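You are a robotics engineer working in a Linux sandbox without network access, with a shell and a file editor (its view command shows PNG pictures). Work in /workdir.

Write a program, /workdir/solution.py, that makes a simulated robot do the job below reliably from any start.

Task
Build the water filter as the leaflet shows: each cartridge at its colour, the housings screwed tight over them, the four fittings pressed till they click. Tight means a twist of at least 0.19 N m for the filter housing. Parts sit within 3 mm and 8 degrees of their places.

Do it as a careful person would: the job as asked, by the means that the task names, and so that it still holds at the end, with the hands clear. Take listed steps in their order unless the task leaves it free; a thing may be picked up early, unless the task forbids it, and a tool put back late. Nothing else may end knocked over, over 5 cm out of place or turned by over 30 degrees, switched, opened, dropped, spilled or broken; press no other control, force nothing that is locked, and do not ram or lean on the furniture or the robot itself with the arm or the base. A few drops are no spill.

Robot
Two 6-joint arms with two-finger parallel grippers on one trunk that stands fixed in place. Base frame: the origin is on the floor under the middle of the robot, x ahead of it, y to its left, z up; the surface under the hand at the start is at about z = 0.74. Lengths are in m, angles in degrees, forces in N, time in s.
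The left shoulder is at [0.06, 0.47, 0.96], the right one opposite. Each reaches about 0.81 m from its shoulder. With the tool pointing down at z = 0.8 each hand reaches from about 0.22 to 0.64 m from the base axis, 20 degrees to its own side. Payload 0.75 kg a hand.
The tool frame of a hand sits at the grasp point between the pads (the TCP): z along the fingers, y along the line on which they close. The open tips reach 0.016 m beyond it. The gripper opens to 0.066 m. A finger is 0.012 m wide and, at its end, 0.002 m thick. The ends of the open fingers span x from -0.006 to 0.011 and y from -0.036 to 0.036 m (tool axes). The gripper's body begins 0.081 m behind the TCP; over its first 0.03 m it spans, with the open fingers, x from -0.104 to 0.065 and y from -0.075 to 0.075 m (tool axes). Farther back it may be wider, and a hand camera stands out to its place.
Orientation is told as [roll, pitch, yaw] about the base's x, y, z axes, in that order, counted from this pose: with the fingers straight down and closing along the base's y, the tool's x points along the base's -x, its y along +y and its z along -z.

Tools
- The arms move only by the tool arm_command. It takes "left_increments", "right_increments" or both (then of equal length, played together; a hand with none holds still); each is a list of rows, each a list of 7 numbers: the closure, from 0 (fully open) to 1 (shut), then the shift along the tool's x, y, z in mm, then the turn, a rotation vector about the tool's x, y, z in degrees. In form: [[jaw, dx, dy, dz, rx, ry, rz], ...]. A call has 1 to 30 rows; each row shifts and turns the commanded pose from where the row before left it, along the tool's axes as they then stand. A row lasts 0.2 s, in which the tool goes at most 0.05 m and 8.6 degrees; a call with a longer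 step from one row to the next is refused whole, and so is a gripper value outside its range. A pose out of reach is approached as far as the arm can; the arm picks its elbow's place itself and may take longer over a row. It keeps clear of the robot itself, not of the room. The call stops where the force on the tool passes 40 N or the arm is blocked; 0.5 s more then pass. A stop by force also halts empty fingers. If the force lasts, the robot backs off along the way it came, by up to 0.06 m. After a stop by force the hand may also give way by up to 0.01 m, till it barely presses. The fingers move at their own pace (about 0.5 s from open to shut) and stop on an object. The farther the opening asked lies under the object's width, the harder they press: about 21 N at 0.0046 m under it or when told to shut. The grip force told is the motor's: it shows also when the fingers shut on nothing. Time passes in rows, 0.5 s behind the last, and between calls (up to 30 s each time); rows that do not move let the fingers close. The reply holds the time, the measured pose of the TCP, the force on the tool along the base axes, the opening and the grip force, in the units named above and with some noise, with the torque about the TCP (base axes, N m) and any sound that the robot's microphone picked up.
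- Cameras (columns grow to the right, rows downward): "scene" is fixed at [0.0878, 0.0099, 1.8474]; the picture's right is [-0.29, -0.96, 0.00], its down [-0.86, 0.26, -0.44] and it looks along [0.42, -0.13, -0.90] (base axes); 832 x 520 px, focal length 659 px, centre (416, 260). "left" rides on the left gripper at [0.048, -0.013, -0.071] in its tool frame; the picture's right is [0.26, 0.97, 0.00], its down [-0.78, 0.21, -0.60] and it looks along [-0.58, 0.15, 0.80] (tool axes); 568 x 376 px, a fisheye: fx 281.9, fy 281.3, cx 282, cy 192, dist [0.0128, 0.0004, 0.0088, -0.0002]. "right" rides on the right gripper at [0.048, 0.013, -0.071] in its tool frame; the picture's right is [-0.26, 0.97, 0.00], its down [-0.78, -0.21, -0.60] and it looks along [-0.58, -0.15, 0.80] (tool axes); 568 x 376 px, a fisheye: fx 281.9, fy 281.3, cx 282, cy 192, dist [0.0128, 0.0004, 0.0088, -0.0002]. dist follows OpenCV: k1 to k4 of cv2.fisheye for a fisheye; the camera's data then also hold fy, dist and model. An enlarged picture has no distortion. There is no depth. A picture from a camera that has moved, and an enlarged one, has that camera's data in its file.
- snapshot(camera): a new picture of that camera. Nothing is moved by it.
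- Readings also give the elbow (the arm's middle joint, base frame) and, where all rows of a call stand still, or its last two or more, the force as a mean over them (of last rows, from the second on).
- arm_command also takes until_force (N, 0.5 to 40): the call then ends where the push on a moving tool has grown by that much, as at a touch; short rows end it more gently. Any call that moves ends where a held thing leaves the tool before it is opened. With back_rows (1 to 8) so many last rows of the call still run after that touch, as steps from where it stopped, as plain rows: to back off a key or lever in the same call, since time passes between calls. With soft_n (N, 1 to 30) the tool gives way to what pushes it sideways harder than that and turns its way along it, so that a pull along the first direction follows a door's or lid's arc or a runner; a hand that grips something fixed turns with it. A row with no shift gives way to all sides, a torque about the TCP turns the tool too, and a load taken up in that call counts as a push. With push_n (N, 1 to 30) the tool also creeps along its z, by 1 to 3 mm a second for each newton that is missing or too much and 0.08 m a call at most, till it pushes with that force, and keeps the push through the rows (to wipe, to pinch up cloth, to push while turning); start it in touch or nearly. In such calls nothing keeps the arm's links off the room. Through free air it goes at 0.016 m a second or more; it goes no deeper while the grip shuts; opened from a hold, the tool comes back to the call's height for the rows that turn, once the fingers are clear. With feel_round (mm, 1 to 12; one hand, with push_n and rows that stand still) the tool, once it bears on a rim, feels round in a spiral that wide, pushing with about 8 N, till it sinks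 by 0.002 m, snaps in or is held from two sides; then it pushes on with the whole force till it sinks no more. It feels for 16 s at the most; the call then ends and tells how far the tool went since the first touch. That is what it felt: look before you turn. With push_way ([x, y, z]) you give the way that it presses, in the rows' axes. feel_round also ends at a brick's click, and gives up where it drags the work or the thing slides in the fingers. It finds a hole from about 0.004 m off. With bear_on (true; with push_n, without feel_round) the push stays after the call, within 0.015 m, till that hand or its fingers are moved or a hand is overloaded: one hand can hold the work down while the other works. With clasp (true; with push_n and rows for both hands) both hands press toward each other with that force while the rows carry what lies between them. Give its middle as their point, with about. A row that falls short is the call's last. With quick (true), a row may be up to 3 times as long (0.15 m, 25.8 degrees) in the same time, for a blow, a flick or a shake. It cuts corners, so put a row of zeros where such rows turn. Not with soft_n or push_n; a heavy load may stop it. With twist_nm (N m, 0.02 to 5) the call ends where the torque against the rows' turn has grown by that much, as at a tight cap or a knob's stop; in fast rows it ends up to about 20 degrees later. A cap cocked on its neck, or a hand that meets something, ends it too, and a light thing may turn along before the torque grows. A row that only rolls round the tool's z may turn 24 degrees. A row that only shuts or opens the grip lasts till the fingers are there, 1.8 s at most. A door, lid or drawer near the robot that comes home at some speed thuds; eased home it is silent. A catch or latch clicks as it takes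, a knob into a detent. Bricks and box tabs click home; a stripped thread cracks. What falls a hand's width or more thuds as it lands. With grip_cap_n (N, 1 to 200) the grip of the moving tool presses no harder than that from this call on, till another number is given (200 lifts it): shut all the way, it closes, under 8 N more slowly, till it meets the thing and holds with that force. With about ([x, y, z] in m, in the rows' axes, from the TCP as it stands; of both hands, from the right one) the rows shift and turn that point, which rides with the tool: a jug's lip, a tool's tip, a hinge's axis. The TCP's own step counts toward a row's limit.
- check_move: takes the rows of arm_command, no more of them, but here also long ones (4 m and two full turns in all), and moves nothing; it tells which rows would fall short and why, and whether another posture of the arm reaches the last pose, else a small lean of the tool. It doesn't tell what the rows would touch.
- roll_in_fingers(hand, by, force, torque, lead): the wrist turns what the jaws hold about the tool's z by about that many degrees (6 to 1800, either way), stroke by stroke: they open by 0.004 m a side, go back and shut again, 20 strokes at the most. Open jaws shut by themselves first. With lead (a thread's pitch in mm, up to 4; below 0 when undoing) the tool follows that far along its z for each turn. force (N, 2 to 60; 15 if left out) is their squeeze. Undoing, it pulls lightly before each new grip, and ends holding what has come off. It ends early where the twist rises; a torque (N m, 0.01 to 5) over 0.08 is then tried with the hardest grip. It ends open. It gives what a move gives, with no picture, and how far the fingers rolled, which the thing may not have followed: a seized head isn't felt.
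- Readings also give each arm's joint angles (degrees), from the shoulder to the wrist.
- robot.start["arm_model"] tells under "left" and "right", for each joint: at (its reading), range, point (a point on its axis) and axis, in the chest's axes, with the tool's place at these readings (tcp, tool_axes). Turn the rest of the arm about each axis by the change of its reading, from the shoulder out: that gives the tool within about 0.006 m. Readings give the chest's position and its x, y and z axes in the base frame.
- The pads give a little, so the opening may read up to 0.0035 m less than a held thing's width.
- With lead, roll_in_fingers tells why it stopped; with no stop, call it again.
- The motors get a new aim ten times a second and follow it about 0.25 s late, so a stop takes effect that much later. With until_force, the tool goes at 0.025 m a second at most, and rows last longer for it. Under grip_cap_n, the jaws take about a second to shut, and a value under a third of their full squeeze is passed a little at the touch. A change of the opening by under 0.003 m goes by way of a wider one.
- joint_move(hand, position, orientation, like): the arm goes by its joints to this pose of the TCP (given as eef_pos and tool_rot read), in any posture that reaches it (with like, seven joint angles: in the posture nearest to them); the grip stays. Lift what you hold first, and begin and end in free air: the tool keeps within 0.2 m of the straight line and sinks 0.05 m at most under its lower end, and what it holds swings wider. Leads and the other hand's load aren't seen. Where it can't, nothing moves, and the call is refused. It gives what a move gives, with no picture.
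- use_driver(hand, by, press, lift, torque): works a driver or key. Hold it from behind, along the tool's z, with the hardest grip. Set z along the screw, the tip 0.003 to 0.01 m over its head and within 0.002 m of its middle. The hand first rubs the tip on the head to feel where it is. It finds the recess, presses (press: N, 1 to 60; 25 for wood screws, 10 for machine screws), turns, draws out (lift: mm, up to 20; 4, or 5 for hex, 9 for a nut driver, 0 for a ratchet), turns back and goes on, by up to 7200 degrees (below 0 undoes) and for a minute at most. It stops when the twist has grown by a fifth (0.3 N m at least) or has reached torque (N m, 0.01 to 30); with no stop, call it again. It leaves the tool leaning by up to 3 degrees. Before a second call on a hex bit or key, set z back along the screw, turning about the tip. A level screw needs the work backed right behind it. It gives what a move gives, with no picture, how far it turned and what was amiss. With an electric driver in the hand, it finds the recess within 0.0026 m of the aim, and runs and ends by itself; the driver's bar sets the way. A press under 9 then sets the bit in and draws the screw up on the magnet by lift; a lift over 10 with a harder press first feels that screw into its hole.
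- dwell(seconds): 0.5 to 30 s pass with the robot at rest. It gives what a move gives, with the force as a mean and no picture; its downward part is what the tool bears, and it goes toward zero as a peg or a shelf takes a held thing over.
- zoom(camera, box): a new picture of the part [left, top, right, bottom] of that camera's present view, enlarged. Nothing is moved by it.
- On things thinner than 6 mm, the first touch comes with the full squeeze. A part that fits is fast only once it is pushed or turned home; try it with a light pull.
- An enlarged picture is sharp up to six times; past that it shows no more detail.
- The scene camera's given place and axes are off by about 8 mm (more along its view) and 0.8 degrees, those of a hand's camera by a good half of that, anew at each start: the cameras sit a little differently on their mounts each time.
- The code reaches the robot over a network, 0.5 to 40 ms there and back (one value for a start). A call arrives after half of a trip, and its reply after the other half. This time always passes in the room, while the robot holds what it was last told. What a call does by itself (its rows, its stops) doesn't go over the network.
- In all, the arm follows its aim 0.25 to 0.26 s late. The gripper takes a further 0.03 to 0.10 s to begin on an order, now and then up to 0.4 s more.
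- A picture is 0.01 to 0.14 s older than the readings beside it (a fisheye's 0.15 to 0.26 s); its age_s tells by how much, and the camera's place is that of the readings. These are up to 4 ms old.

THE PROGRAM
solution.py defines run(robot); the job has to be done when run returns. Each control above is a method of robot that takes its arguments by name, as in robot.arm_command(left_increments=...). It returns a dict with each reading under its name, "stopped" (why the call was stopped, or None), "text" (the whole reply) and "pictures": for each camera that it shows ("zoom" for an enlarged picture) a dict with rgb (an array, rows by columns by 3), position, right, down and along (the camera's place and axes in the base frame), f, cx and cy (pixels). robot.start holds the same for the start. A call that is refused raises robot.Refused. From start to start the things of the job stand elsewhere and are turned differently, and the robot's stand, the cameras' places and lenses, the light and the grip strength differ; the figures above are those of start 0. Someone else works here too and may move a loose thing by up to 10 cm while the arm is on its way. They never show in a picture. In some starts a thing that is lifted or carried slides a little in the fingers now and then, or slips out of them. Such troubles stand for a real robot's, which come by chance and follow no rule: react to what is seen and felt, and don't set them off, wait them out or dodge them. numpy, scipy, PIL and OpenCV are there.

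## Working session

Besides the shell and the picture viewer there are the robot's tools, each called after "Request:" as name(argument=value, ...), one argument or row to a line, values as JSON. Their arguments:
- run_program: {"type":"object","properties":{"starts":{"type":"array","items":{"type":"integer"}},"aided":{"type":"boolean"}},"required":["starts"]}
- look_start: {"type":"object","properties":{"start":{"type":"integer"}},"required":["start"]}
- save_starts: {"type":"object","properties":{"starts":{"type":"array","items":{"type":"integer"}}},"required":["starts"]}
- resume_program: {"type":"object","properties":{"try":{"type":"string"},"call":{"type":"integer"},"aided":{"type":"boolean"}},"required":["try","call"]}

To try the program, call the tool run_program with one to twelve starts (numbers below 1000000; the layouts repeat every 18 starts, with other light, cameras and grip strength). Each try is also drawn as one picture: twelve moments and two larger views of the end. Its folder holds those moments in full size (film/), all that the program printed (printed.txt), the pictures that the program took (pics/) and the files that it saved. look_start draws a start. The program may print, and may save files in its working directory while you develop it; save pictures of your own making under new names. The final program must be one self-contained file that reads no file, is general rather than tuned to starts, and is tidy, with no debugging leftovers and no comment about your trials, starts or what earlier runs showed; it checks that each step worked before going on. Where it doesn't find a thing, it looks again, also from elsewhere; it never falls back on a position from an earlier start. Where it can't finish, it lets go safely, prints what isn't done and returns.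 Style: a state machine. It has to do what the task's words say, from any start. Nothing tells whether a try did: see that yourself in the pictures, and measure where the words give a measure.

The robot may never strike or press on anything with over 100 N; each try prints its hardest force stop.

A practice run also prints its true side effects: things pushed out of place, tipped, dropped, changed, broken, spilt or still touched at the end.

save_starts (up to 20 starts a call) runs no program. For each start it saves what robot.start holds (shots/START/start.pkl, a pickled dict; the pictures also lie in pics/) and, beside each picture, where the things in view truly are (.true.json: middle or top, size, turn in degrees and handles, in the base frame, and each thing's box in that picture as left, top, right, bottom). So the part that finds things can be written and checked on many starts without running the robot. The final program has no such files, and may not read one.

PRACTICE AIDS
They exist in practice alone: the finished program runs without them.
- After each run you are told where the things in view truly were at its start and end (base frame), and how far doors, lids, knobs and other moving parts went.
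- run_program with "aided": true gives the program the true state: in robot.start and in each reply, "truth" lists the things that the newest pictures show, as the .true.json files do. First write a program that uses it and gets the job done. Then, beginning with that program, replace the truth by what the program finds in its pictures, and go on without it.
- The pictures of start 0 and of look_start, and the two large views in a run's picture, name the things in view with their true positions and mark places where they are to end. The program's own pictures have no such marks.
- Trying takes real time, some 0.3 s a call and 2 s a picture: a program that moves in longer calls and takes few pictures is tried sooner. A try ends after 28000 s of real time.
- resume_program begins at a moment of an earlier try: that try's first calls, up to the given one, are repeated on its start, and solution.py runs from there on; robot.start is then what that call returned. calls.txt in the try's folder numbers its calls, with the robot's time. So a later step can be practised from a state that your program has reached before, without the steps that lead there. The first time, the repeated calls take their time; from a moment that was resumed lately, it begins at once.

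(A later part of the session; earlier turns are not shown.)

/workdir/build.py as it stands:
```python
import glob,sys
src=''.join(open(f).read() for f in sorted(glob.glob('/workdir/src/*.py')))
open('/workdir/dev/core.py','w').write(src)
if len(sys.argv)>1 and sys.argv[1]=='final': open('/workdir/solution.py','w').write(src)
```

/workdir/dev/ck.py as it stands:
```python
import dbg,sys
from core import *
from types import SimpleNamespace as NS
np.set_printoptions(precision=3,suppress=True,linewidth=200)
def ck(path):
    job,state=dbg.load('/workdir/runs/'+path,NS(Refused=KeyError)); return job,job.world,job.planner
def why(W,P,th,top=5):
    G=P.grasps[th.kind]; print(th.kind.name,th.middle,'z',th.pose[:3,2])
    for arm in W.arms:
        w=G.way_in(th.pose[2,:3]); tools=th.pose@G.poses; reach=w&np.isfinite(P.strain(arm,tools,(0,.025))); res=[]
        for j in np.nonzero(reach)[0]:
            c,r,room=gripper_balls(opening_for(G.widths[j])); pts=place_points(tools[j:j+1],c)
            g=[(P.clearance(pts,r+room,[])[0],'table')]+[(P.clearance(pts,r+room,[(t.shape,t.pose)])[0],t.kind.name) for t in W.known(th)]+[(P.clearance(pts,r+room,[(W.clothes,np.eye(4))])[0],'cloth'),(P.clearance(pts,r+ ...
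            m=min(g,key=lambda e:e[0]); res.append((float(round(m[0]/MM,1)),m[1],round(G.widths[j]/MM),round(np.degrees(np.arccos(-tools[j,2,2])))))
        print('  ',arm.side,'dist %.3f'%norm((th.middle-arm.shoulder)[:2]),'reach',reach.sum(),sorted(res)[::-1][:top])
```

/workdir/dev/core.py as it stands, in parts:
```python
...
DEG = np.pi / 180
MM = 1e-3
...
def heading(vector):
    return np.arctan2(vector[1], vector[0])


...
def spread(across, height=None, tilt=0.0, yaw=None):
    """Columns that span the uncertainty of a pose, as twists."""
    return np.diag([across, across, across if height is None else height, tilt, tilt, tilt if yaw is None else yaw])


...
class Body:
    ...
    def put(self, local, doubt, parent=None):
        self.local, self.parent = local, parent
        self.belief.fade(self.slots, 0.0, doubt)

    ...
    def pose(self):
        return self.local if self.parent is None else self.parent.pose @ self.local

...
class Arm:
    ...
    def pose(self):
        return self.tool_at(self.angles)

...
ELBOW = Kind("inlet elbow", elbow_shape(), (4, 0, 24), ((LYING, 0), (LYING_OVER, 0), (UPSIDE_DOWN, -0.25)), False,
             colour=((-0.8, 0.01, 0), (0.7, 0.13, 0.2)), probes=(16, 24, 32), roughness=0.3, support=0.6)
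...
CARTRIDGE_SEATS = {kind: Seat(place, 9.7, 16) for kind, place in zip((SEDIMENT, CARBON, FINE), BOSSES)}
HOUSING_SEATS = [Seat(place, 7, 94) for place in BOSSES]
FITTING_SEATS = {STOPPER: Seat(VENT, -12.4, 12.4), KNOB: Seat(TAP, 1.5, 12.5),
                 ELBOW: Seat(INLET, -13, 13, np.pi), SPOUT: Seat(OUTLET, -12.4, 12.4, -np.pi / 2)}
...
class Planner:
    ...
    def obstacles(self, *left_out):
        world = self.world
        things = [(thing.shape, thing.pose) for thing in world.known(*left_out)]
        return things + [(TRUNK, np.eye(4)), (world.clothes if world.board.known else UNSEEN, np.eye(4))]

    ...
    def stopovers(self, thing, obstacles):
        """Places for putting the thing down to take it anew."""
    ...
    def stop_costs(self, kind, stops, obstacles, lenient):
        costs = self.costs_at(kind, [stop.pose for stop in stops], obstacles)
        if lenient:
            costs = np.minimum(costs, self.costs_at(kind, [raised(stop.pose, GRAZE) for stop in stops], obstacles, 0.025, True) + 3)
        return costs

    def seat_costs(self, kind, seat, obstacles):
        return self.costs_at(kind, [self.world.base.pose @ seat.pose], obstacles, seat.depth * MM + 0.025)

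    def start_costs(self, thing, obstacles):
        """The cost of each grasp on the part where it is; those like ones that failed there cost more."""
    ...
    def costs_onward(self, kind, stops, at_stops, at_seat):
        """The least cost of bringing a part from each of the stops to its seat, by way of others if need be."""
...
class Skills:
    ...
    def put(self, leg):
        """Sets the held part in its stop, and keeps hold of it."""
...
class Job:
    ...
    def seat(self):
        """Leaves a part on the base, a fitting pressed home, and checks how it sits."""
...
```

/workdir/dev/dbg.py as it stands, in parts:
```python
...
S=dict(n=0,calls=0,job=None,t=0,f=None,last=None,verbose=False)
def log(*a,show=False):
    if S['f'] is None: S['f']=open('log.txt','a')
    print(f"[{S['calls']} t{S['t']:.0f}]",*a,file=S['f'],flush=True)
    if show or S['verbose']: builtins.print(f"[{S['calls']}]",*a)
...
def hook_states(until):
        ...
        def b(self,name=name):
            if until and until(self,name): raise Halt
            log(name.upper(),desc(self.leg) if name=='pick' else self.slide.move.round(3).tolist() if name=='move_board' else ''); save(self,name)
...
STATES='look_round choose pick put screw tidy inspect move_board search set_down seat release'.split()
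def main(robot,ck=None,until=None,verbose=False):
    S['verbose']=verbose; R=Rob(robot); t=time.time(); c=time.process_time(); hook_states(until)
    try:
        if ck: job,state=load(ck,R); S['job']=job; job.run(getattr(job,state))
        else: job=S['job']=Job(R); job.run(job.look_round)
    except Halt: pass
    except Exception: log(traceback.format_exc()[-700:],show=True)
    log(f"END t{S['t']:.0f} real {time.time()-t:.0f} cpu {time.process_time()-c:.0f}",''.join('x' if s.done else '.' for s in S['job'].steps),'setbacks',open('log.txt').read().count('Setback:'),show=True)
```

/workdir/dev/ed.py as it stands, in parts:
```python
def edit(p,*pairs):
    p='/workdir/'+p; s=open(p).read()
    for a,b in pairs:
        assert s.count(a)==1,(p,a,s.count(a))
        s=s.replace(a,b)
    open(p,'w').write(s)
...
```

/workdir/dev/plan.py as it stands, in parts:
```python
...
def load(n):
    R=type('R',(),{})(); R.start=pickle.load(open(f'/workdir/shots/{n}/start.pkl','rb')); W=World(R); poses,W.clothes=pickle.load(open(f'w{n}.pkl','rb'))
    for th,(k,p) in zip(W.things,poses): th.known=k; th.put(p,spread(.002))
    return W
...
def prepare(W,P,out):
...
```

```bash
cd /workdir; cat src/g_world.py
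```

```text
# ------------------------------------------------------------------------------------- world

STANDING, UPSIDE_DOWN = np.eye(3), rot_x(np.pi)
LYING, LYING_OVER = rot_x(np.pi / 2), rot_x(-np.pi / 2)
UNSEEN = Shape().box((200, -800, 740), (950, 500, 880))       # where things may stand
TRUNK = Shape().box((-200, -620, 500), (195, 620, 838))


@dataclass(eq=False)
class Kind:
    name: str
    shape: Shape
    middle: tuple               # a point near its centre, in millimetres
    rests: tuple                # the ways in which it can rest on a level surface, and their odds
    round: bool = True
    colour: tuple = None        # the usual colour as View.colours gives it, and the tolerance
    probes: tuple = ()          # heights on its axis where it shows this colour
    roughness: float = 0.15     # how far its edges may lie from the model's, in millimetres
    support: float = 0.5        # how much of its outline a picture must bear out


def cartridge_kind(name, colour, tolerance):
    return Kind(name, cartridge_shape(), (0, 0, 45.6), ((STANDING, 0), (LYING, -0.08)),
                colour=(colour, tolerance), probes=(15, 35, 55))


FINGERS = Kind("fingers", finger_bodies(0), (0, 0, 0), ())
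BASE = Kind("filter base", base_shape(), (0, 0, 0), ((STANDING, 0),), False)
BOARD = Kind("board", board_shape(), (0, 0, 0), ((STANDING, 0),), False, roughness=0.5, support=0.45)
LEAFLET = Kind("leaflet", leaflet_shape(), (0, 70, 132), ((STANDING, 0),), False, roughness=3.0, support=0.35)
SEDIMENT = cartridge_kind("sediment cartridge", (-0.3, 0.07, -0.2), (0.5, 0.09, 0.16))
CARBON = cartridge_kind("carbon cartridge", (-1.55, 0, 0), (0.85, 0.18, 0.25))
FINE = cartridge_kind("fine cartridge", (-1.0, -0.4, 0.5), (0.8, 0.25, 0.25))
HOUSING = Kind("housing", housing_shape(), (0, 0, 55.5), ((STANDING, 0), (LYING, -0.03), (UPSIDE_DOWN, -0.2)),
               colour=((-0.75, -0.17, 0.07), (0.5, 0.15, 0.17)), probes=(45, 60, 75, 90), support=0.45)
STOPPER = Kind("vent stopper", stopper_shape(), (0, 0, 19), ((STANDING, 0), (LYING, -0.08), (UPSIDE_DOWN, -0.15)),
               colour=((-1.0, 0.85, -0.1), (0.9, 0.35, 0.4)), probes=(18, 22, 26), roughness=0.3, support=0.55)
KNOB = Kind("tap knob", knob_shape(), (0, 0, 9.5), ((STANDING, 0), (LYING, -0.2)),
            colour=((-1.4, 0, 0), (0.85, 0.18, 0.25)), probes=(5, 10, 15), roughness=0.3, support=0.6)
ELBOW = Kind("inlet elbow", elbow_shape(), (4, 0, 24), ((LYING, 0), (LYING_OVER, 0), (UPSIDE_DOWN, -0.25)), False,
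             colour=((-0.8, 0.01, 0), (0.7, 0.13, 0.2)), probes=(16, 24, 32), roughness=0.3, support=0.6)
SPOUT = Kind("spout", spout_shape(), (15, 0, 55), ((rot_x(1.67), 0), (rot_x(-1.67), 0)), False,
             roughness=0.5, support=0.5)


class Thing(Body):
    """A thing in the room.  Its parent is the arm that holds it or the base that it sits in."""

    def __init__(self, belief, kind, parent=None):
        super().__init__(belief, np.eye(4), spread(0), parent, np.array(kind.middle) * MM)
        self.kind, self.shape, self.known = kind, kind.shape, False
        self.radius = norm(self.shape.points - self.pivot).max()

    @property
    def points(self):
        return apply(self.pose, self.shape.points)

    def distance(self, points):
        return self.shape.distance(apply(inverse(self.pose), points))


@dataclass
class Lead:
    """A place where a picture may show a thing."""
    view: View
    rest: np.ndarray        # the pose in which the thing would rest there
    doubt: np.ndarray
    match: Match
    odds: float

    @property
    def merit(self):
        return self.match.merit + self.odds


class World:
    """What is known of the room, and how pictures add to it."""

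    AREA = np.array([(0.2, -0.75), (0.95, 0.45)])

    def __init__(self, robot):
        self.robot, self.belief = robot, Belief()
        self.arms = [Arm(robot, self.belief, side) for side in ("right", "left")]
        self.lens = robot.start["pictures"]["scene"]
        self.camera = Camera(self.belief, camera_pose(self.lens), spread(8 * MM, 12 * MM, 0.8 * DEG))
        kinds = BOARD, BASE, LEAFLET, FINE, CARBON, SEDIMENT, HOUSING, HOUSING, HOUSING, STOPPER, KNOB, ELBOW, SPOUT
        self.things = [Thing(self.belief, kind) for kind in kinds]
        self.board, self.base, self.leaflet, *self.parts = self.things
        self.fingers = {arm: Thing(self.belief, FINGERS, arm) for arm in self.arms}
        self.clothes = Shape()
        self.mirages = []       # kinds and places that the scene camera showed and a hand camera did not

    def known(self, *left_out):
        return [thing for thing in self.things if thing.known and thing not in left_out]

    def level(self, points):
        """The height of the table, the board, its blocks or the base under each point."""
        height = np.full(points.shape[:-1], TABLE)
        for thing, top in ((self.board, TABLE + BOARD_THICKNESS), (self.base, TABLE + BOARD_THICKNESS + BASE_HEIGHT)):
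            local = apply(inverse(thing.pose), points)
            for corners in thing.shape.points[:8 * len(thing.shape.hulls) * thing.known].reshape(-1, 8, 3):
                low, high = corners.min(0), corners.max(0)
                height[np.all((local[..., :2] > low[:2]) & (local[..., :2] < high[:2]), -1)] = top + high[2]
        return height

    def sockets(self, kind):
        """Where the foot of such a part is when it stands in a hole of the board's blocks or of the base."""
        if kind not in (STOPPER, ELBOW, SPOUT):
            return np.zeros((0, 3))
        holes = np.array([(*place, 0) for place in (INLET, VENT, OUTLET)])
        return np.vstack([apply(self.board.pose, np.array(HOLDERS) * MM), apply(self.base.pose, holes * MM)]) - UP * 12 * MM

    def riders(self):
        """The board and what rests on it."""
        loose = [thing for thing in self.known(self.board, self.leaflet) if thing.parent is None]
        return [self.board] + [thing for thing in loose if self.level(thing.middle[None])[0] > TABLE]

    @contextmanager
    def supposing(self, move):
        """Within this, the board and what rests on it are taken to be shifted by so much."""
        places = [(thing, thing.local) for thing in self.riders()]
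        for thing, place in places:
            thing.local = shift(move) @ place
        try:
            yield
        finally:
            for thing, place in places:
                thing.local = place

    def ground(self, thing):
        """Takes in that a loose part rests on what is under it."""
        if thing.pose[2, 2] > 0.9 and np.any(norm((self.sockets(thing.kind) - thing.pose[:3, 3]) * (1, 1, 0.4)) < 6 * MM):
            return
        points = thing.points
        levels = self.level(points[:, None] + circle(UP, 4)[0] * 4 * MM)
        surely, perhaps = points[:, 2] - levels.min(1), points[:, 2] - levels.max(1)
        gaps = surely if surely.min() < 0 else perhaps
        if surely.min() < 0 or 0 < perhaps.min() < 8 * MM:
            self.belief.observe(thing.jacobian(points[gaps.argmin()])[2], -gaps.min(), 0.7 * MM)

    # -- pictures of the scene camera

    def scene_pixels(self, points):
        local = apply(inverse(self.camera.pose), points)
        return local[:, :2] / local[:, 2:] * self.lens["f"] + (self.lens["cx"], self.lens["cy"])

    def scene_zoom(self, corner, size):
        return self.robot.zoom(camera="scene", box=[*corner.tolist(), *(corner + size).tolist()])["pictures"]["zoom"]

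    def close_up(self, points):
        """An enlarged picture from the scene camera that takes in these points."""
        whole, pixels = np.array(self.lens["rgb"].shape[1::-1]), self.scene_pixels(points)
        size = whole * np.clip(np.max((np.ptp(pixels, axis=0) + 12) / whole), 1 / 6, 1)
        corner = np.clip((pixels.min(0) + pixels.max(0) - size) / 2, 0, whole - size)
        return View(self.scene_zoom(corner, size), self.camera)

    def overview(self):
        """The scene camera's whole view, pieced together at twice its size."""
        half = np.array(self.lens["rgb"].shape[1::-1]) / 2
        tiles = [[self.scene_zoom(half * (column, row), half) for column in (0, 1)] for row in (0, 1)]
        rgb = np.vstack([np.hstack([tile["rgb"] for tile in row]) for row in tiles])
        return View({**tiles[0][0], "rgb": rgb}, self.camera)

    # -- measuring

    def members(self, thing):
        """The shapes by which to fit a thing; while it is lost, what sits on it counts as well."""
        riders = [other for other in self.things if other.parent is thing and not thing.known]
        return [(thing.shape, np.eye(4))] + [(other.shape, other.local) for other in riders]

    def fitter(self, view, thing):
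        view.pose = view.camera.pose
        hiders = [(other.shape, other.pose, -2.5 * MM if other is self.board else 1 * MM) for other in self.known(thing)
                  if (other.parent is not thing or thing.known) and (other is not self.board or thing in self.parts)]
        for arm in self.arms:
            if arm.camera is view.camera:
                hiders.append((finger_bodies(arm.gap), arm.pose, 1 * MM))
            elif view.camera is self.camera:
                hiders.append((arm.shape(), np.eye(4), 0))
        return Fitter(view, self.members(thing), thing.pivot, hiders, thing.kind.roughness * MM)

    def measure(self, view, thing, effort=1.0, start=None, fitter=None):
        """Fits the thing near where it is believed to be.  None: too little of it is in view."""
        fitter = fitter or self.fitter(view, thing)
        pivot = thing.middle
        jacobian = thing.jacobian(pivot) - view.camera.jacobian(pivot)
        prior = jacobian @ self.belief.covariance @ jacobian.T + spread(0.15 * MM, tilt=0.05 * DEG) ** 2
        doubt = np.linalg.cholesky(prior)
        if len(fitter.outline(thing.pose)[0]) < 20:
            return None
        match = fitter.fit(thing.pose, doubt, effort) if start is None else fitter.refine(start, thing.pose, doubt, (3, 2))
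        if match.support < thing.kind.support or match.strain > 6.5:
            return False
        self.belief.update(jacobian, prior, twist_between(thing.pose, match.pose, pivot), match.information)
        return True

    def track(self, view, thing, doubts):
        """Measures the thing, allowing for ever greater movement until it is found."""
        fitter, kept = self.fitter(view, thing), self.belief.covariance.copy()
        for number, doubt in enumerate(doubts):
            thing.loosen(doubt)
            seen = self.measure(view, thing, 1 + number, fitter=fitter)
            if seen:
                if thing in self.parts and thing.parent is None:
                    self.ground(thing)
                return True
            self.belief.covariance = kept.copy()
            if seen is None:
                return None
        return False

    def is_there(self, view, thing):
        """Whether the picture bears out the thing's place.  None: too little of it is in view."""
        fitter = self.fitter(view, thing)
        whole = len(Fitter(view, fitter.members, thing.pivot).outline(thing.pose, border=None)[0])
        match = fitter.refine(thing.pose, thing.pose, spread(2 * MM, tilt=0.002 / thing.radius), (5, 3, 2))
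        return None if match.count < max(0.6 * whole, 12) else match.support > 0.8 * thing.kind.support

    def refresh(self):
        """Forgets the places of things that the scene camera no longer shows there."""
        loose = [thing for thing in self.known(self.board, self.leaflet) if thing.parent is None]
        view = self.close_up(np.vstack([thing.points for thing in loose]))
        for thing in loose:
            if self.is_there(view, thing) is False and self.is_there(self.close_up(thing.points), thing) is False:
                thing.known = False

    def take_white(self, view):
        """Notes how this camera shows the white top of the base."""
        top = apply(self.base.pose, np.array([(x, -16, 0) for x in range(-120, 121, 10)]) * MM)
        pixels = view.project(top)
        x, y = pixels[view.contains(pixels)].astype(int).T
        if len(x) > 5:
            view.camera.white = np.percentile(view.rgb[y, x], 75, axis=0)

    # -- finding

    def has_colour(self, view, kind, points):
        mean, tolerance = kind.colour
        return np.all(np.abs(view.colours(view.project(points)) - mean) < tolerance, -1)

    def places(self, view, thing, rest, step, near):
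        """Where the thing's middle might be if it rests in this way."""
        kind = thing.kind
        low, high = self.AREA if near is None else (near[:2] - 0.13, near[:2] + 0.13)
        x, y = np.meshgrid(*(np.arange(a, b, step) for a, b in zip(low, high + (0.12 * (kind is LEAFLET), 0))))
        places = np.column_stack([x.ravel(), y.ravel(), 0 * x.ravel()])
        ground = {BASE: TABLE + BOARD_THICKNESS + BASE_HEIGHT - 26.5 * MM, BOARD: TABLE, LEAFLET: TABLE}
        foot = 0.45 * np.ptp(thing.shape.points[:, 1]) * np.vstack([np.eye(2, 3), -np.eye(2, 3)])
        level = ground[kind] if kind in ground else np.sort(self.level(places[:, None] + foot), 1)[:, 1:3].mean(1)
        places[:, 2] = level - ((thing.shape.points - thing.pivot) @ rest[2]).min()
        places = places[view.contains(view.project(places)) & ((places - view.eye) @ view.pose[:3, 2] > 0.05)]
        if kind.colour:
            places = places[self.has_colour(view, kind, places)]
        if thing in self.parts and len(places):
            places = places[view.is_busy(places, min(thing.radius, 0.035)) & (self.clothes.distance(places) > -0.02)]
            for other in self.known(thing, self.board):
                if other.kind is not HOUSING:
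                    back = inverse(other.pose)
                    places = places[~other.shape.hides(apply(back, view.eye), apply(back, places), -2 * MM)]
        return places

    def sweep(self, view, thing, rest, places, step):
        """Rough poses at which the thing's outline lies on edges of the picture, best first."""
        fitter, found = Fitter(view, self.members(thing), thing.pivot), []
        if thing.kind.round and abs(rest[2, 2]) > 0.99:
            mains, turns = [0.0], [0.0]
        else:
            mains = [-np.pi / 2] if thing.kind in (BOARD, LEAFLET) else np.arange(6) * np.pi / 3
            count = int(np.ceil(np.pi / 3 * thing.radius / (1.5 * step)))
            turns = (np.arange(count) - (count - 1) / 2) * np.pi / 3 / count
        size = np.median(norm(places - view.eye)) * (0.2 if thing in self.parts else 0.13)
        cells = np.floor((places - places.min(0))[:, :2] / size) @ (1, 1000)
        for cell in np.unique(cells):
            group = places[cells == cell]
            centre = group[norm(group - group.mean(0)).argmin()]
            for main in mains:
                found += fitter.slide(frame(rot_z(main) @ rest, centre) @ shift(-thing.pivot), group, turns, step)
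        return sorted(found, key=lambda entry: -entry[0])

    def rest_doubt(self, thing, pose, across, yaw):
        """The doubt about a thing that rests on something, given that about its place and turn."""
        if thing not in self.parts:
            return spread(across, *{BASE: (2 * MM, 0.7 * DEG), BOARD: (0.5 * MM, 0.1 * DEG), LEAFLET: (6 * MM, DEG)}[thing.kind], yaw)
        uneven = np.ptp(self.level(apply(pose, thing.pivot + 1.15 * (thing.shape.points - thing.pivot)))) > 0
        if abs(pose[2, 2]) < 0.99 or not thing.kind.round:
            return spread(across, (5 if uneven else 1.5) * MM, (10 if uneven else 6) * DEG, yaw)
        return spread(across, (5 if uneven else 1) * MM, (8 if uneven and thing.kind is KNOB else 0.7) * DEG, DEG)

    def try_out(self, view, thing, rough, step, count, odds):
        """Fits the thing at the best few of the rough poses."""
        fitter, tried, leads = self.fitter(view, thing), [], []
        for score, pose in rough[:120]:
            fresh = all(np.any(np.array(gap_between(pose, other)) > (2 * step, 0.5)) for other in tried)
            if len(tried) < count and score > 0.55 * rough[0][0] and fresh and self.has_room(thing, pose):
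                tried.append(pose)
                doubt = self.rest_doubt(thing, pose, step, step / thing.radius)
                doubt += spread(0) if thing in self.parts else spread(0, 10 * MM, 0.7 * DEG, 0)
                match = fitter.fit(pose, doubt, 0.15, 1)
                hidden = 1 - match.count / max(len(Fitter(view, fitter.members, thing.pivot).outline(match.pose, border=None)[0]), 1)
                if match.count >= 12 and self.looks_like(view, thing.kind, match.pose):
                    leads.append(Lead(view, pose, doubt, match, odds - hidden ** 2 * (thing in self.parts)))
        return leads

    def look_closer(self, thing, lead, pictures):
        points = apply(lead.match.pose, thing.shape.points)
        shown = [view for view in pictures if view.contains(view.project(points), 20).all()]
        pictures += [] if shown else [self.close_up(points)]
        view = shown[0] if shown else pictures[-1]
        match = self.fitter(view, thing).refine(lead.match.pose, lead.rest, lead.doubt, (8, 5, 3, 2))
        return Lead(view, lead.rest, lead.doubt, match, lead.odds)

    def propped(self, thing, lead):
        """Leads for a small part that leans on something, near another lead."""
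        step, rough = 2 * MM, []
        grid = np.array([(x, y, 0) for x in range(-5, 6) for y in range(-5, 6)]) * step
        for tilt in np.arange(25, 130, 22) * DEG:
            for spin in [0.0] if thing.kind.round else np.arange(12) * np.pi / 6:
                rest = rot_x(tilt) @ rot_z(spin)
                middle = apply(lead.match.pose, thing.pivot)
                height = self.level(middle[None])[0] - ((thing.shape.points - thing.pivot) @ rest[2]).min()
                rough += self.sweep(lead.view, thing, rest, lead.view.on_level(lead.view.project(middle), height) + grid, step)[:3]
        return self.try_out(lead.view, thing, sorted(rough, key=lambda entry: -entry[0]), step, 5, -0.05)

    def find(self, view, thing, near=None):
        """Looks for the thing all over the picture, or near a place."""
        thing.known, kind, leads = False, thing.kind, []
        step = 0.004 + 0.03 * thing.radius
        for number, (rest, odds) in enumerate(kind.rests):
            if (kind, number) not in view.sweeps:
                places = self.places(view, thing, rest, step, near)
                view.sweeps[kind, number] = self.sweep(view, thing, rest, places, step) if len(places) else []
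            leads += self.try_out(view, thing, view.sweeps[kind, number], step, 3 if odds else 5, odds)
        places = self.sockets(kind) + UP * thing.pivot[2]
        places = places[view.contains(view.project(places))]
        if len(places):
            places = (places[:, None] + circle(UP, 12)[0] * thing.pivot[0]).reshape(-1, 3)
            leads += self.try_out(view, thing, self.sweep(view, thing, STANDING, places, step), step, 2, 0.02)
        for lead in leads if view.camera is self.camera else []:
            middle = apply(lead.match.pose, thing.pivot)
            lead.odds -= 0.1 * sum(other is kind and norm(place - middle) < 0.012 for other, place in self.mirages)
        leads.sort(key=lambda lead: -lead.merit)
        leads = [lead for lead in leads[:4] if lead.merit > max(0.6 * kind.support, 0.75 * leads[0].merit)]
        if view.camera is self.camera and thing in self.parts:
            pictures = []
            leads = sorted((self.look_closer(thing, lead, pictures) for lead in leads), key=lambda lead: -lead.merit)
        if leads and thing.radius < 0.03 and leads[0].merit < 0.76:
            leads += self.propped(thing, leads[0])
        best = max(leads, key=lambda lead: lead.merit, default=None)
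        if best and best.merit > kind.support - 0.05:
            thing.put(best.rest, self.rest_doubt(thing, best.rest, 0.05, 0.2))
            thing.known = bool(self.measure(best.view, thing, start=best.match.pose))
            if thing.known and thing in self.parts:
                self.ground(thing)
        return thing.known

    def has_room(self, thing, pose):
        core = apply(pose, thing.pivot + 0.6 * (thing.shape.points[::5] - thing.pivot))
        return thing not in self.parts or all(other.distance(core).min() > -6 * MM * (other is self.base)
                                              for other in self.known(thing, self.board, self.leaflet))

    def looks_like(self, view, kind, pose):
        return not kind.colour or self.has_colour(view, kind, apply(pose, np.outer(kind.probes, UP) * MM)).mean() > 0.5

    def find_clothes(self, view):
        """Takes large patches of strong colour on the table for heaps of cloth."""
        cell = 0.005
        x, y = np.meshgrid(np.arange(0.1, 1.0, cell), np.arange(-0.95, 0.65, cell))
        ground = np.dstack([x, y, 0 * x + TABLE + 0.03])
        pixels = view.project(ground)
        strong = (norm(view.colours(pixels)[..., 1:]) > 0.55) & view.contains(pixels)
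        strong = cv2.morphologyEx(np.uint8(strong), cv2.MORPH_CLOSE, np.ones((3, 3)))
        strong = cv2.morphologyEx(strong, cv2.MORPH_OPEN, cv2.getStructuringElement(cv2.MORPH_ELLIPSE, (13, 13)))
        count, labels = cv2.connectedComponents(cv2.erode(strong, np.ones((5, 5))))
        self.clothes = Shape()
        for label in range(1, count):
            patch = ground[labels == label][:, :2]
            rim = patch[(patch @ circle(UP, 10)[0][:, :2].T).argmax(0)]
            crown = (rim + patch.mean(0)) / 2
            corners = [(*xy, z) for ring, z in ((rim, TABLE), (rim, TABLE + 0.03), (crown, TABLE + 0.085)) for xy in ring]
            self.clothes.hull(np.array(corners) / MM)

    def survey(self):
        """Looks with the scene camera for everything whose place isn't known."""
        view = self.overview()
        for thing in self.things:
            if not thing.known and self.find(view, thing) and thing is self.base:
                self.take_white(view)
                self.find_clothes(view)
```

```bash
cd /workdir; python3 build.py; cd dev; cat > t10.py <<'E'
from plan import *
from ck import why
np.set_printoptions(precision=3,suppress=True,linewidth=200)
n=int(sys.argv[1]); W=load(n); P=Planner(W); out=[]; prepare(W,P,out); print(out)
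for th in W.parts[:3]: th.put(CARTRIDGE_SEATS[th.kind].pose,spread(.001),W.base)
for th,s in zip(W.parts[3:6],HOUSING_SEATS): th.put(s.pose,spread(.001),W.base)
for th in W.parts[6:8]: th.put(FITTING_SEATS[th.kind].pose,spread(.001),W.base)
th=W.parts[8]; seat=FITTING_SEATS[ELBOW]; ob=P.obstacles(th); G=P.grasps[ELBOW]
st=P.start_costs(th,ob); se=P.seat_costs(ELBOW,seat,ob)
print('start',np.isfinite(st).sum(-1),st.min(-1),'seat',np.isfinite(se).sum(-1),se.min(-1), 'base',W.base.middle,heading(W.base.pose[:,0])/DEG)
why(W,P,th)
stops=P.stopovers(th,ob); print(len(stops),'stops',sum(s.support is not None for s in stops),'holes')
at=P.stop_costs(ELBOW,stops,ob,True); print('usable',[np.isfinite(at[a]).any(-1).sum() for a in (0,1)])
on=P.costs_onward(ELBOW,stops,at,se); print('onward',np.isfinite(on).sum(),on.min())
for a in (0,1):
  for j in np.nonzero(np.isfinite(se[a,0]))[0][:12]: print(a,j,G.poses[j][:3,3]/MM,G.poses[j][:3,2],G.poses[j][:3,1],round(se[a,0,j],2),np.isfinite(at[:,:,j]).sum(1))
th.put(seat.pose,spread(.001),W.base); why(W,P,th,8)
E
python3 t10.py 0 > /tmp/a.txt 2>&1 & python3 t10.py 6 > /tmp/b.txt 2>&1; wait; cat /tmp/a.txt /tmp/b.txt
```

```text
[]
start [0 0] [inf inf] seat [[23]
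 [ 0]] [[0.201]
 [  inf]] base [ 0.409 -0.115  0.782] 18.27394814341748
[0] inlet elbow [0.644 0.118 0.749] z [-0.978  0.208 -0.02 ]
[0]    right dist 0.829 reach 0 []
[0]    left dist 0.682 reach 10 [(-4.5, 'board', 34, 27), (-5.1, 'board', 34, 27), (-5.4, 'board', 34, 35), (-5.5, 'board', 34, 35), (-6.3, 'board', 34, 43)]
252 stops 36 holes
usable [np.int64(246), np.int64(96)]
onward 252 2.3328915728490536
0 22 [ 2.019  0.541 43.3  ] [-0.393 -0.105 -0.914] [ 0.259 -0.966  0.   ] 1.64 [12 22]
0 24 [ 8.485  0.    40.453] [-0.407  0.    -0.914] [0. 1. 0.] 1.36 [13 22]
0 25 [ 8.196  2.196 40.453] [-0.393 -0.105 -0.914] [-0.259  0.966  0.   ] 1.96 [14 20]
0 33 [ 4.368 -0.    42.735] [-0.559  0.    -0.829] [-0. -1.  0.] 1.16 [17 17]
0 45 [ 6.306 -0.    41.895] [-0.682  0.    -0.731] [-0. -1.  0.] 0.5 [15 15]
0 56 [ 7.631 -2.045 40.901] [-0.751  0.201 -0.629] [-0.259 -0.966  0.   ] 1.14 [12 15]
0 57 [ 7.9   -0.    40.901] [-0.777  0.    -0.629] [-0. -1.  0.] 1.2 [11 15]
0 204 [ 4.368 -0.    33.235] [-0.559  0.    -0.829] [-0. -1.  0.] 1.99 [17 17]
0 217 [ 6.306 -0.    32.395] [-0.682  0.    -0.731] [-0. -1.  0.] 1.42 [13 15]
0 231 [ 7.631 -2.045 31.401] [-0.751  0.201 -0.629] [-0.259 -0.966  0.   ] 1.95 [10 15]
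0 232 [ 7.9   -0.    31.401] [-0.777  0.    -0.629] [-0. -1.  0.] 2.51 [11 13]
0 423 [ 8.    -1.657 43.361] [ 0.    -0.139 -0.99 ] [1. 0. 0.] 0.36 [11 22]
[0] inlet elbow [ 0.318 -0.185  0.793] z [-0.004  0.001  1.   ]
[0]    right dist 0.385 reach 173 [(11.7, 'filter base', 34, 16), (11.1, 'filter base', 34, 32), (11.1, 'filter base', 34, 24), (10.8, 'filter base', 34, 40), (10.6, 'filter base', 34, 48), (10.6, 'filter base', 34, 32), (10.5, 'housing', 34, 24), (10.2, 'filter base', 34, 40)]
[0]    left dist 0.704 reach 3 [(-23.5, 'housing', 34, 32), (-28.1, 'housing', 34, 48), (-32.7, 'housing', 34, 40)]
['clear-ca:l12>12t', 'clear-el:l20>12h', 'SLIDE(-5.3;3.7)']
start [ 37 119] [0.017 0.01 ] seat [[0]
 [0]] [[inf]
 [inf]] base [ 0.476 -0.106  0.781] -171.16031184368376
[0] inlet elbow [0.265 0.101 0.776] z [-0.    -0.001  1.   ]
[0]    right dist 0.607 reach 62 [(12.4, 'board', 34, 8), (12.2, 'board', 18, 12), (12.2, 'board', 18, 12), (12.0, 'board', 18, 12), (12.0, 'board', 18, 12)]
[0]    left dist 0.422 reach 160 [(13.0, 'board', 34, 0), (13.0, 'board', 34, 0), (13.0, 'board', 18, 0), (13.0, 'board', 18, 0), (13.0, 'board', 18, 0)]
276 stops 36 holes
usable [np.int64(276), np.int64(120)]
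onward 0 inf
[0] inlet elbow [ 0.577 -0.052  0.791] z [0.015 0.    1.   ]
[0]    right dist 0.665 reach 68 [(-14.2, 'housing', 18, 33), (-14.2, 'housing', 18, 33), (-17.2, 'housing', 18, 33), (-17.7, 'housing', 18, 23), (-18.6, 'housing', 18, 42), (-18.6, 'housing', 18, 42), (-20.0, 'housing', 18, 23), (-20.3, 'housing', 18, 64)]
[0]    left dist 0.735 reach 5 [(-4.5, 'filter base', 18, 57), (-4.8, 'vent stopper', 18, 50), (-10.1, 'vent stopper', 18, 64), (-10.7, 'vent stopper', 18, 57), (-27.2, 'board', 18, 64)]
```

View /workdir/start0/pics/000_scene.png

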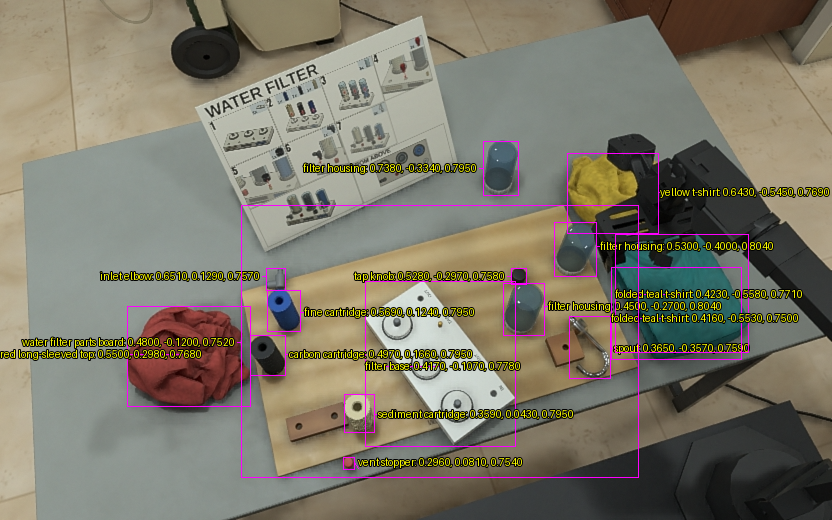

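```bash
cd /workdir/dev; cat fake.py; ls ../runs/020_start9 | head -30; ls ../runs | tr '\n' ' ' | cut -c1-1500
```

```text
from shapefit import *
import pickle,time,sys
np.set_printoptions(precision=2,suppress=True,linewidth=200)
class Fake:
    def __init__(s,n):
        s.d=data.load(n); s.start=pickle.load(open(f'/workdir/shots/{n}/start.pkl','rb')); s.M=data.mosaic(s.d); s.n=0
        for h,sg in (('left',1),('right',-1)):
            s.start[h+'_eef_pos']=[.06+.28*np.cos(70*DEG),sg*(.47+.28*np.sin(70*DEG)),1.06]; s.start[h+'_tool_rot']=[0,0,sg*70]
    def zoom(s,camera,box):
        s.n+=1; L=s.d['scene']; k=832/(box[2]-box[0]); c=dict(L,f=L['f']*k,cx=(L['cx']-box[0])*k,cy=(L['cy']-box[1])*k); out=None
        for src in [s.M]+([z for t,z in s.d['zooms'] if norm(np.array([(416-z['cx'])/z['f']-(416-c['cx'])/c['f'],(260-z['cy'])/z['f']-(260-c['cy'])/c['f']]))<.12] if k>2.1 else []):
            r=c['f']/src['f']; A=np.array([[r,0,c['cx']-r*src['cx']+(r-1)/2],[0,r,c['cy']-r*src['cy']+(r-1)/2]])
            im=cv2.warpAffine(src['rgb'],A,(832,520),flags=cv2.INTER_CUBIC,borderMode=cv2.BORDER_REPLICATE); m=cv2.warpAffine(np.ones((src['rgb'].shape[:2]),np.uint8),A,(832,520),flags=cv2.INTER_NEAREST)>0
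            if out is None: out=im
            else: out[m]=im[m]
        c['rgb']=out; return {'pictures':{'zoom':c}}
def check(W,truth):
    tb=[t for t in truth if t['name']=='filter base'][0]
    fix=frame(rot_z(tb['yaw']*DEG),[*tb['centre'][:2],.7824])@inverse(W.base.pose) if W.base.known else np.eye(4); out=[]
    for th in W.things:
        if not th.known: out.append(th.kind.name+' MISSING'); continue
        if th not in W.parts: continue
        p=apply(fix,th.points); loc=th.shape.points; c=apply(fix@th.pose,(loc.min(0)+loc.max(0))/2)
        ts=[t for t in truth if th.kind.name in t['name']]
        if not ts: out.append(th.kind.name+' notruth'); continue
        t=min(ts,key=lambda t:norm(c-t['centre'])); e=norm(c-t['centre'])/MM; tilt=np.degrees(np.arccos(th.pose[2,2]))
        if e>10 or abs(tilt-t["tilt"])>10: out.append(f"{th.kind.name} e{e:.0f} tilt {tilt:.0f}/{t['tilt']}")
    return out
V=os.environ.get('V')
if __name__=='__main__':
    for n in map(int,sys.argv[1:]) if sys.argv[1:] else data.avail():
        R=Fake(n); W=World(R); t=time.time(); sup=[]
        orig=Fitter.refine
        def m(view,thing,effort=1,start=None,fitter=None,f=W.measure):
            def rf(self,*a): r=orig(self,*a); sup.append(round(r.support*100)); return r
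            Fitter.refine=rf; r=f(view,thing,effort,start,fitter); Fitter.refine=orig; V and print(thing.kind.name,sup[-1],twist_between(camera_pose(W.lens),W.camera.pose,np.array([.5,-.1,.75]))*([1e3]*3+[57.3]*3)); return r
        W.measure=m; W.survey()
        print(n,f'{time.time()-t:.0f}s z{R.n}',*sup,len(W.clothes.hulls),check(W,R.d['truth']),flush=True)
        W.robot=None; del W.measure
        for a in W.arms: a.robot=None
        pickle.dump(([(th.known,th.pose) for th in W.things],W.clothes),open(f'/workdir/dev/w{n}.pkl','wb'))
calls.txt
ck0.pkl
ck116.pkl
ck123.pkl
ck124.pkl
ck141.pkl
ck147.pkl
ck148.pkl
ck149.pkl
ck169.pkl
ck180.pkl
ck184.pkl
ck185.pkl
ck200.pkl
ck209.pkl
ck213.pkl
ck214.pkl
ck216.pkl
ck217.pkl
ck22.pkl
ck228.pkl
ck239.pkl
ck243.pkl
ck244.pkl
ck253.pkl
ck273.pkl
ck277.pkl
ck278.pkl
ck31.pkl
ck366.pkl
002_start0 003_start0 004_start0 004_start16 004_start17 005_start0 006_start0 006_start1 006_start10 006_start11 006_start14 006_start16 006_start17 006_start2 006_start3 006_start4 006_start6 006_start7 007_start10 007_start15 007_start2 007_start6 007_start8 008_start0 009_start0 010_start0 011_start0 012_start0 013_start0 014_start0 015_start0 016_start10 016_start15 017_start10 017_start15 018_start14 018_start21 018_start8 019_start14 019_start3 019_start7 019_start9 020_start1 020_start10 020_start11 020_start14 020_start16 020_start2 020_start3 020_start9 
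```

```bash
cd /workdir; cat src/c_vision.py | sed -n 1,253p
```

```text
# ------------------------------------------------------------------------------------ vision

class View:
    """A picture without distortion, and the camera that took it."""

    def __init__(self, picture, camera):
        self.rgb, self.camera = picture["rgb"], camera
        self.focal, self.centre = picture["f"], np.array([picture["cx"], picture["cy"]])
        self.size = np.array(self.rgb.shape[1::-1])
        self.smooth = cv2.GaussianBlur(self.rgb.astype(np.float32), (0, 0), 0.7) + 25
        self.blank = cv2.dilate(cv2.erode(np.uint8(self.rgb.max(2) == 0), np.ones((3, 3))), np.ones((13, 13))) > 0
        self.fields, self.sweeps = {}, {}
        self.pose = camera.pose

    @property
    def eye(self):
        return self.pose[:3, 3]

    def project(self, points):
        local = (points - self.eye) @ self.pose[:3, :3]
        return local[..., :2] / np.maximum(local[..., 2:], 1e-3) * self.focal + self.centre

    def rays(self, pixels):
        flat = (np.asarray(pixels) - self.centre) / self.focal
        return np.concatenate([flat, np.ones_like(flat[..., :1])], -1) @ self.pose[:3, :3].T

    def on_level(self, pixels, height):
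        rays = self.rays(pixels)
        return self.eye + rays * ((height - self.eye[2]) / rays[..., 2])[..., None]

    def contains(self, pixels, border=3):
        x, y = np.moveaxis(np.clip(pixels, 0, self.size - 1).astype(int), -1, 0)
        return np.all((pixels >= border) & (pixels < self.size - border), -1) & ~self.blank[y, x]

    def pixel_size(self, point):
        return max((point - self.eye) @ self.pose[:3, 2], 0.03) / self.focal

    def sample(self, image, pixels):
        pixels = pixels.astype(np.float32)
        return cv2.remap(image, pixels[..., 0], pixels[..., 1], cv2.INTER_LINEAR, borderMode=cv2.BORDER_REPLICATE)

    def colours(self, pixels):
        """Brightness, redness and blueness at the pixels, as logarithms against the camera's white."""
        x, y = np.moveaxis(np.clip(pixels, 0, self.size - 1).astype(int), -1, 0)
        red, green, blue = np.moveaxis(np.log((self.smooth[y, x] - 25) / self.camera.white + 0.05), -1, 0)
        return np.stack([(red + green + blue) / 3, red - green, blue - green], -1)

    def edge_field(self, blur):
        """Thin edges as doubled-angle vectors, spread so that a line scores 1 on itself."""
        if None not in self.fields:
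            gx, gy = (cv2.Sobel(self.smooth, cv2.CV_32F, *order, scale=1 / 8) for order in ((1, 0), (0, 1)))
            cos2, sin2 = np.mean(gx * gx - gy * gy, 2), np.mean(2 * gx * gy, 2)
            contrast = np.sqrt(np.mean((gx * gx + gy * gy) / self.smooth ** 2, 2))
            power = np.hypot(cos2, sin2) + 1e-12
            angle = np.arctan2(sin2, cos2) / 2
            x, y = np.meshgrid(*(np.arange(n, dtype=np.float32) for n in self.size))
            ahead, behind = (cv2.remap(power, x + k * np.cos(angle), y + k * np.sin(angle), cv2.INTER_LINEAR) for k in (1, -1))
            weight = np.clip((contrast - 0.008) / 0.022, 0, 1) * (power >= ahead) * (power >= behind)
            self.fields[None] = np.dstack([cos2, sin2]) * (weight / power)[..., None]
        if blur not in self.fields:
            field = cv2.GaussianBlur(self.fields[None], (0, 0), blur) * np.float32(2.5 * blur)
            self.fields[blur] = field / np.maximum(norm(field), 1)[..., None]
        return self.fields[blur]

    def is_busy(self, points, radius):
        """Whether the picture has edges within this distance of each point."""
        self.edge_field(1.5)
        width = 2 * int(radius / self.pixel_size(np.median(points, axis=0))) + 5
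        amount = cv2.blur(norm(self.fields[None]), (width, width)) * width
        x, y = self.project(points).astype(int).T
        return amount[y, x] > 0.9


def camera_pose(picture):
    axes = np.column_stack([picture["right"], picture["down"], picture["along"]])
    return frame(Rotation.from_matrix(axes).as_matrix(), picture["position"])


@dataclass
class Match:
    pose: np.ndarray
    support: float      # share of the visible edge points that lie on an edge of the picture
    count: int          # visible edge points
    strain: float       # how far the pose lies from the guess, in standard deviations
    information: np.ndarray

    @property
    def merit(self):
        return self.support - 0.003 * self.strain ** 2


def spread(across, height=None, tilt=0.0, yaw=None):
    """Columns that span the uncertainty of a pose, as twists."""
    return np.diag([across, across, across if height is None else height, tilt, tilt, tilt if yaw is None else yaw])


class Fitter:
    """Fits the pose of a rigid group of shapes to the edges of one picture."""

    def __init__(self, view, members, pivot, hiders=(), roughness=0.15 * MM):
        self.view, self.members, self.pivot = view, members, np.asarray(pivot)
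        self.hiders, self.roughness = hiders, roughness

    def outline(self, pose, step=5.0, border=3):
        """The edges that the camera sees; with no border, also those outside the picture."""
        view = self.view
        spacing = step * view.pixel_size(apply(pose, self.pivot))
        placed = [(shape, pose @ at) for shape, at in self.members]
        parts = []
        for i, (shape, at) in enumerate(placed):
            points, tangents, tones = shape.edges(apply(inverse(at), view.eye), spacing)
            points, tangents = apply(at, points), tangents @ at[:3, :3].T
            keep = (points - view.eye) @ view.pose[:3, 2] > 0.015
            if border is not None:
                keep &= view.contains(view.project(points), border)
            for other, where, grow in [(*m, 0.5 * MM) for m in placed[:i] + placed[i + 1:]] + list(self.hiders):
                back = inverse(where)
                keep[keep] = ~other.hides(apply(back, view.eye), apply(back, points[keep]), grow)
            parts.append((points[keep], tangents[keep], tones[keep]))
        return [np.concatenate(column) for column in zip(*parts)]

    def directions(self, points, tangents):
        pixels = self.view.project(points)
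        return pixels, unit(self.view.project(points + tangents * 1e-4) - pixels)

    def scores(self, points, tangents, twists, pivot, blur):
        """How well the outline lies on edges of the picture after each of these twists."""
        view = self.view
        turns, to_camera = rot(twists[:, 3:]), view.pose[:3, :3]
        axes = (turns.transpose(0, 2, 1) @ to_camera).astype(np.float32)
        offset = ((pivot + twists[:, :3] - view.eye) @ to_camera).astype(np.float32)
        local = (points - pivot).astype(np.float32) @ axes + offset[:, None]
        flat = local[..., :2] / np.maximum(local[..., 2:], np.float32(0.01))
        along = tangents.astype(np.float32) @ axes
        dx, dy = (along[..., k] - flat[..., k] * along[..., 2] for k in (0, 1))
        pixels = flat * np.float32(view.focal) + view.centre.astype(np.float32)
        field = cv2.remap(view.edge_field(blur), pixels[..., 0], pixels[..., 1], cv2.INTER_NEAREST)
        return np.mean((field[..., 0] * (dy * dy - dx * dx) - field[..., 1] * 2 * dx * dy) / (dx * dx + dy * dy + 1e-9), 1)

    def slide(self, pose, places, turns, step):
        """The best poses among those with the pivot at these places and turned by these angles."""
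        view, pivot, found = self.view, apply(pose, self.pivot), []
        points, tangents, _ = self.outline(pose, 3.0, None)
        chosen = np.linspace(0, len(points) - 1, min(len(points), 72)).astype(int)
        field = view.edge_field(float(np.clip(2 ** np.round(np.log2(0.55 * step / view.pixel_size(pivot))), 1, 16)))
        offsets = (view.project(places) - view.project(pivot)).astype(np.float32)
        for turn in turns:
            pixels, along = self.directions((points[chosen] - pivot) @ rot_z(turn).T + pivot, tangents[chosen] @ rot_z(turn).T)
            weights = np.column_stack([along[:, 1] ** 2 - along[:, 0] ** 2, -2 * along[:, 0] * along[:, 1]]) / len(chosen)
            values = cv2.remap(field, offsets[:, None] + pixels.astype(np.float32), None, cv2.INTER_NEAREST)
            scores = values.reshape(len(places), -1) @ weights.ravel().astype(np.float32)
            for _ in range(3):
                best = scores.argmax()
                found.append((scores[best], turn, places[best]))
                scores[norm(places - places[best]) < 3 * step] = -1
        found.sort(key=lambda entry: -entry[0])
        return [(score, frame(rot_z(turn), place) @ shift(-pivot) @ pose) for score, turn, place in found[:8]]

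    def search(self, guess, doubt, effort, keep):
        """The likeliest poses within the doubt about the guess, by a shrinking random search."""
        points, tangents, _ = self.outline(guess)
        if len(points) < 12:
            return []
        chosen = np.linspace(0, len(points) - 1, min(len(points), 120)).astype(int)
        points, tangents = points[chosen], tangents[chosen]
        pivot = apply(guess, self.pivot)
        random = np.random.default_rng(1)
        steps = random.standard_normal((int(3000 * effort), doubt.shape[1])) * 1.2
        steps[0] = 0
        slopes = (self.slopes(points, self.directions(points, tangents)[1], pivot) @ doubt)
        values, vectors = np.linalg.eigh(slopes.T @ slopes / len(points))
        pixels = np.sqrt(np.maximum(values, 1e-9))
        blurs = [blur for blur in (12, 6, 3) if blur < pixels.max() * 0.6] + [1.5]
        for blur in blurs:
            for _ in range(2):
                merit = self.scores(points, tangents, steps @ doubt.T, pivot, blur) - 0.004 * np.sum(steps ** 2, 1)
                order = np.argsort(-merit)
                best = self.distinct(steps[order[:400]], vectors * pixels, blur, 24)
                stride = vectors * np.minimum(blur * 0.7 / pixels, 0.7)
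                steps = np.vstack([best, np.repeat(best, 36, 0) + random.standard_normal((36 * len(best), len(pixels))) @ stride.T])
        return [moved(guess, doubt @ step, pivot) for step in self.distinct(best, vectors * pixels, 3.0, keep)]

    @staticmethod
    def distinct(steps, metric, apart, count):
        places, kept = steps @ metric, []
        free = np.ones(len(steps), bool)
        while free.any() and len(kept) < count:
            kept.append(np.argmax(free))
            free &= norm(places - places[kept[-1]]) > apart
        return steps[kept]

    def slopes(self, points, along, pivot):
        """Pixels by which each edge point moves across its edge, per unit of twist."""
        view = self.view
        local = (points - view.eye) @ view.pose[:3, :3]
        across = np.column_stack([-along[:, 1], along[:, 0]])
        rate = np.column_stack([across, -np.sum(across * local[:, :2], 1) / local[:, 2]]) * (view.focal / local[:, 2:])
        rate = rate @ view.pose[:3, :3].T
        return np.hstack([rate, np.cross(points - pivot, rate)])

    def offsets(self, pixels, along, tones, reach):
        """For each edge point, how far across it the picture's edge lies, and how clear it is."""
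        across = np.column_stack([-along[:, 1], along[:, 0]])
        steps = np.arange(-reach - 2, reach + 2.1, 0.5)
        grid = pixels[:, None] + across[:, None] * steps[:, None]
        profile = sum(self.view.sample(self.view.smooth, grid + k * along[:, None]) for k in (-1.5, 0, 1.5)) / 3
        rise = (profile[:, 4:] - profile[:, :-4]) / 2
        steep = norm(rise)
        clear = norm(rise / profile[:, 2:-2])[:, 1:-1] / np.sqrt(3)
        fits = (rise[:, 1:-1] @ np.float32([0.25, 0.25, 0.5])) * tones[:, None] <= 0
        left, middle, right = steep[:, :-2], steep[:, 1:-1], steep[:, 2:]
        peak = (middle >= left) & (middle > right) & fits & (clear > 0.01)
        merit = peak * np.minimum(clear, 0.15) ** 0.7 * np.exp(-(steps[3:-3] / (reach + 0.5)) ** 2)
        best = np.arange(len(pixels)), merit.argmax(1)
        left, middle, right, found = left[best], middle[best], right[best], merit[best] > 0
        offset = steps[3:-3][best[1]] + 0.25 * (left - right) / np.minimum(left - 2 * middle + right, -1e-9)
        return np.where(found, offset, 0), found * np.minimum(clear[best] / 0.035, 1)

    def refine(self, start, guess, doubt, reaches=(5, 3, 2)):
        """Weighs the edges near the outline against the doubt; the outline may swell or shrink a little."""
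        pivot = apply(guess, self.pivot)
        step = np.linalg.lstsq(doubt, twist_between(guess, start, pivot), rcond=None)[0]
        pose = moved(guess, doubt @ step, pivot)
        noise = max(0.45, 0.7 * self.roughness / self.view.pixel_size(pivot))
        for reach in reaches:
            points, tangents, tones = self.outline(pose)
            if len(points) < 12:
                return Match(pose, 0.0, len(points), 0.0, np.zeros((6, 6)))
            pixels, along = self.directions(points, tangents)
            reach *= max(1.0, noise / 0.7)
            offset, clear = self.offsets(pixels, along, tones, reach)
            slopes = np.column_stack([self.slopes(points, along, apply(pose, self.pivot)), np.full(len(points), 1.2 * noise)])
            rates, change = np.hstack([slopes[:, :6] @ doubt, slopes[:, 6:]]), np.zeros(len(step) + 1)
            for width in (2.0, 1.3, 0.9, 0.7):
                miss = (offset - rates @ change) / (width * reach)
                weight = clear * np.maximum(1 - miss ** 2, 0) ** 2 / noise ** 2 * min(1, 16 / len(points))
                normal = rates.T @ (rates * weight[:, None]) + np.eye(len(change))
                change = np.linalg.solve(normal, rates.T @ (weight * offset) - np.append(step, 0))
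            step = step + change[:-1]
            pose = moved(guess, doubt @ step, pivot)
        support = np.mean(clear * np.exp(-0.5 * ((offset - rates @ change) / (2 * noise)) ** 2))
        full = slopes.T @ (slopes * weight[:, None])
        information = full[:6, :6] - np.outer(full[6, :6], full[6, :6]) / (full[6, 6] + 1)
        return Match(pose, support, len(points), np.hypot(norm(step), change[-1]), information)

    def fit(self, guess, doubt, effort=1.0, keep=3):
        matches = [self.refine(start, guess, doubt) for start in self.search(guess, doubt, effort, keep)]
        if not matches:
            return Match(guess, 0.0, 0, 0.0, np.zeros((6, 6)))
        best = max(matches, key=lambda match: match.merit)
        return self.refine(best.pose, guess, doubt, (3, 2))
```

```bash
cd /workdir/dev; python3 - <<'E'
from ed import edit
edit('dbg.py',("def main(robot,ck=None,until=None,verbose=False):","def main(robot,ck=None,until=None,verbose=False,then=None):"),
("    except Halt: pass\n","    except Halt:\n        S['free']=True\n        try:\n            if then: S['job'].run(getattr(S['job'],then))\n        except Exception: log(traceback.format_exc()[-700:],show=True)\n"),
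("if until and until(self,name): raise Halt","if until and not S.get('free') and until(self,name): raise Halt"))
E
cat > ../solution.py <<'E'
import sys; sys.path.insert(0,'/workdir/dev'); import dbg
def run(robot): dbg.main(robot,until=lambda job,name: job.ready,then='tidy')
E
cat ed.py; (timeout 500 python3 fake.py 0 6 > /tmp/a.txt 2>&1 & timeout 500 python3 fake.py 4 14 > /tmp/b.txt 2>&1; wait); cat /tmp/a.txt /tmp/b.txt | cut -c1-300
```

```text
def edit(p,*pairs):
    p='/workdir/'+p; s=open(p).read()
    for a,b in pairs:
        assert s.count(a)==1,(p,a,s.count(a))
        s=s.replace(a,b)
    open(p,'w').write(s)
def between(p,a,b,new):
    p='/workdir/'+p; s=open(p).read(); i=s.index(a); j=s.index(b,i) if b else len(s)
    open(p,'w').write(s[:i]+new+s[j:])
0 29s z19 87 93 99 87 86 72 77 72 72 81 84 83 80 3 ['spout e50 tilt 23/96']
6 28s z16 81 94 91 92 80 67 80 74 61 81 92 86 83 3 ['inlet elbow e12 tilt 95/32']
4 27s z16 92 94 90 88 84 68 74 78 59 88 91 92 81 3 []
14 28s z17 90 86 93 91 86 75 70 53 54 89 92 94 85 2 []Traceback (most recent call last):
  File "<stdin>", line 2, in <module>
  File "/workdir/dev/ed.py", line 2, in edit
    p='/workdir/'+p; s=open(p).read()
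                       ~~~~^^^
FileNotFoundError: [Errno 2] No such file or directory: '/workdir/dbg.py'
```

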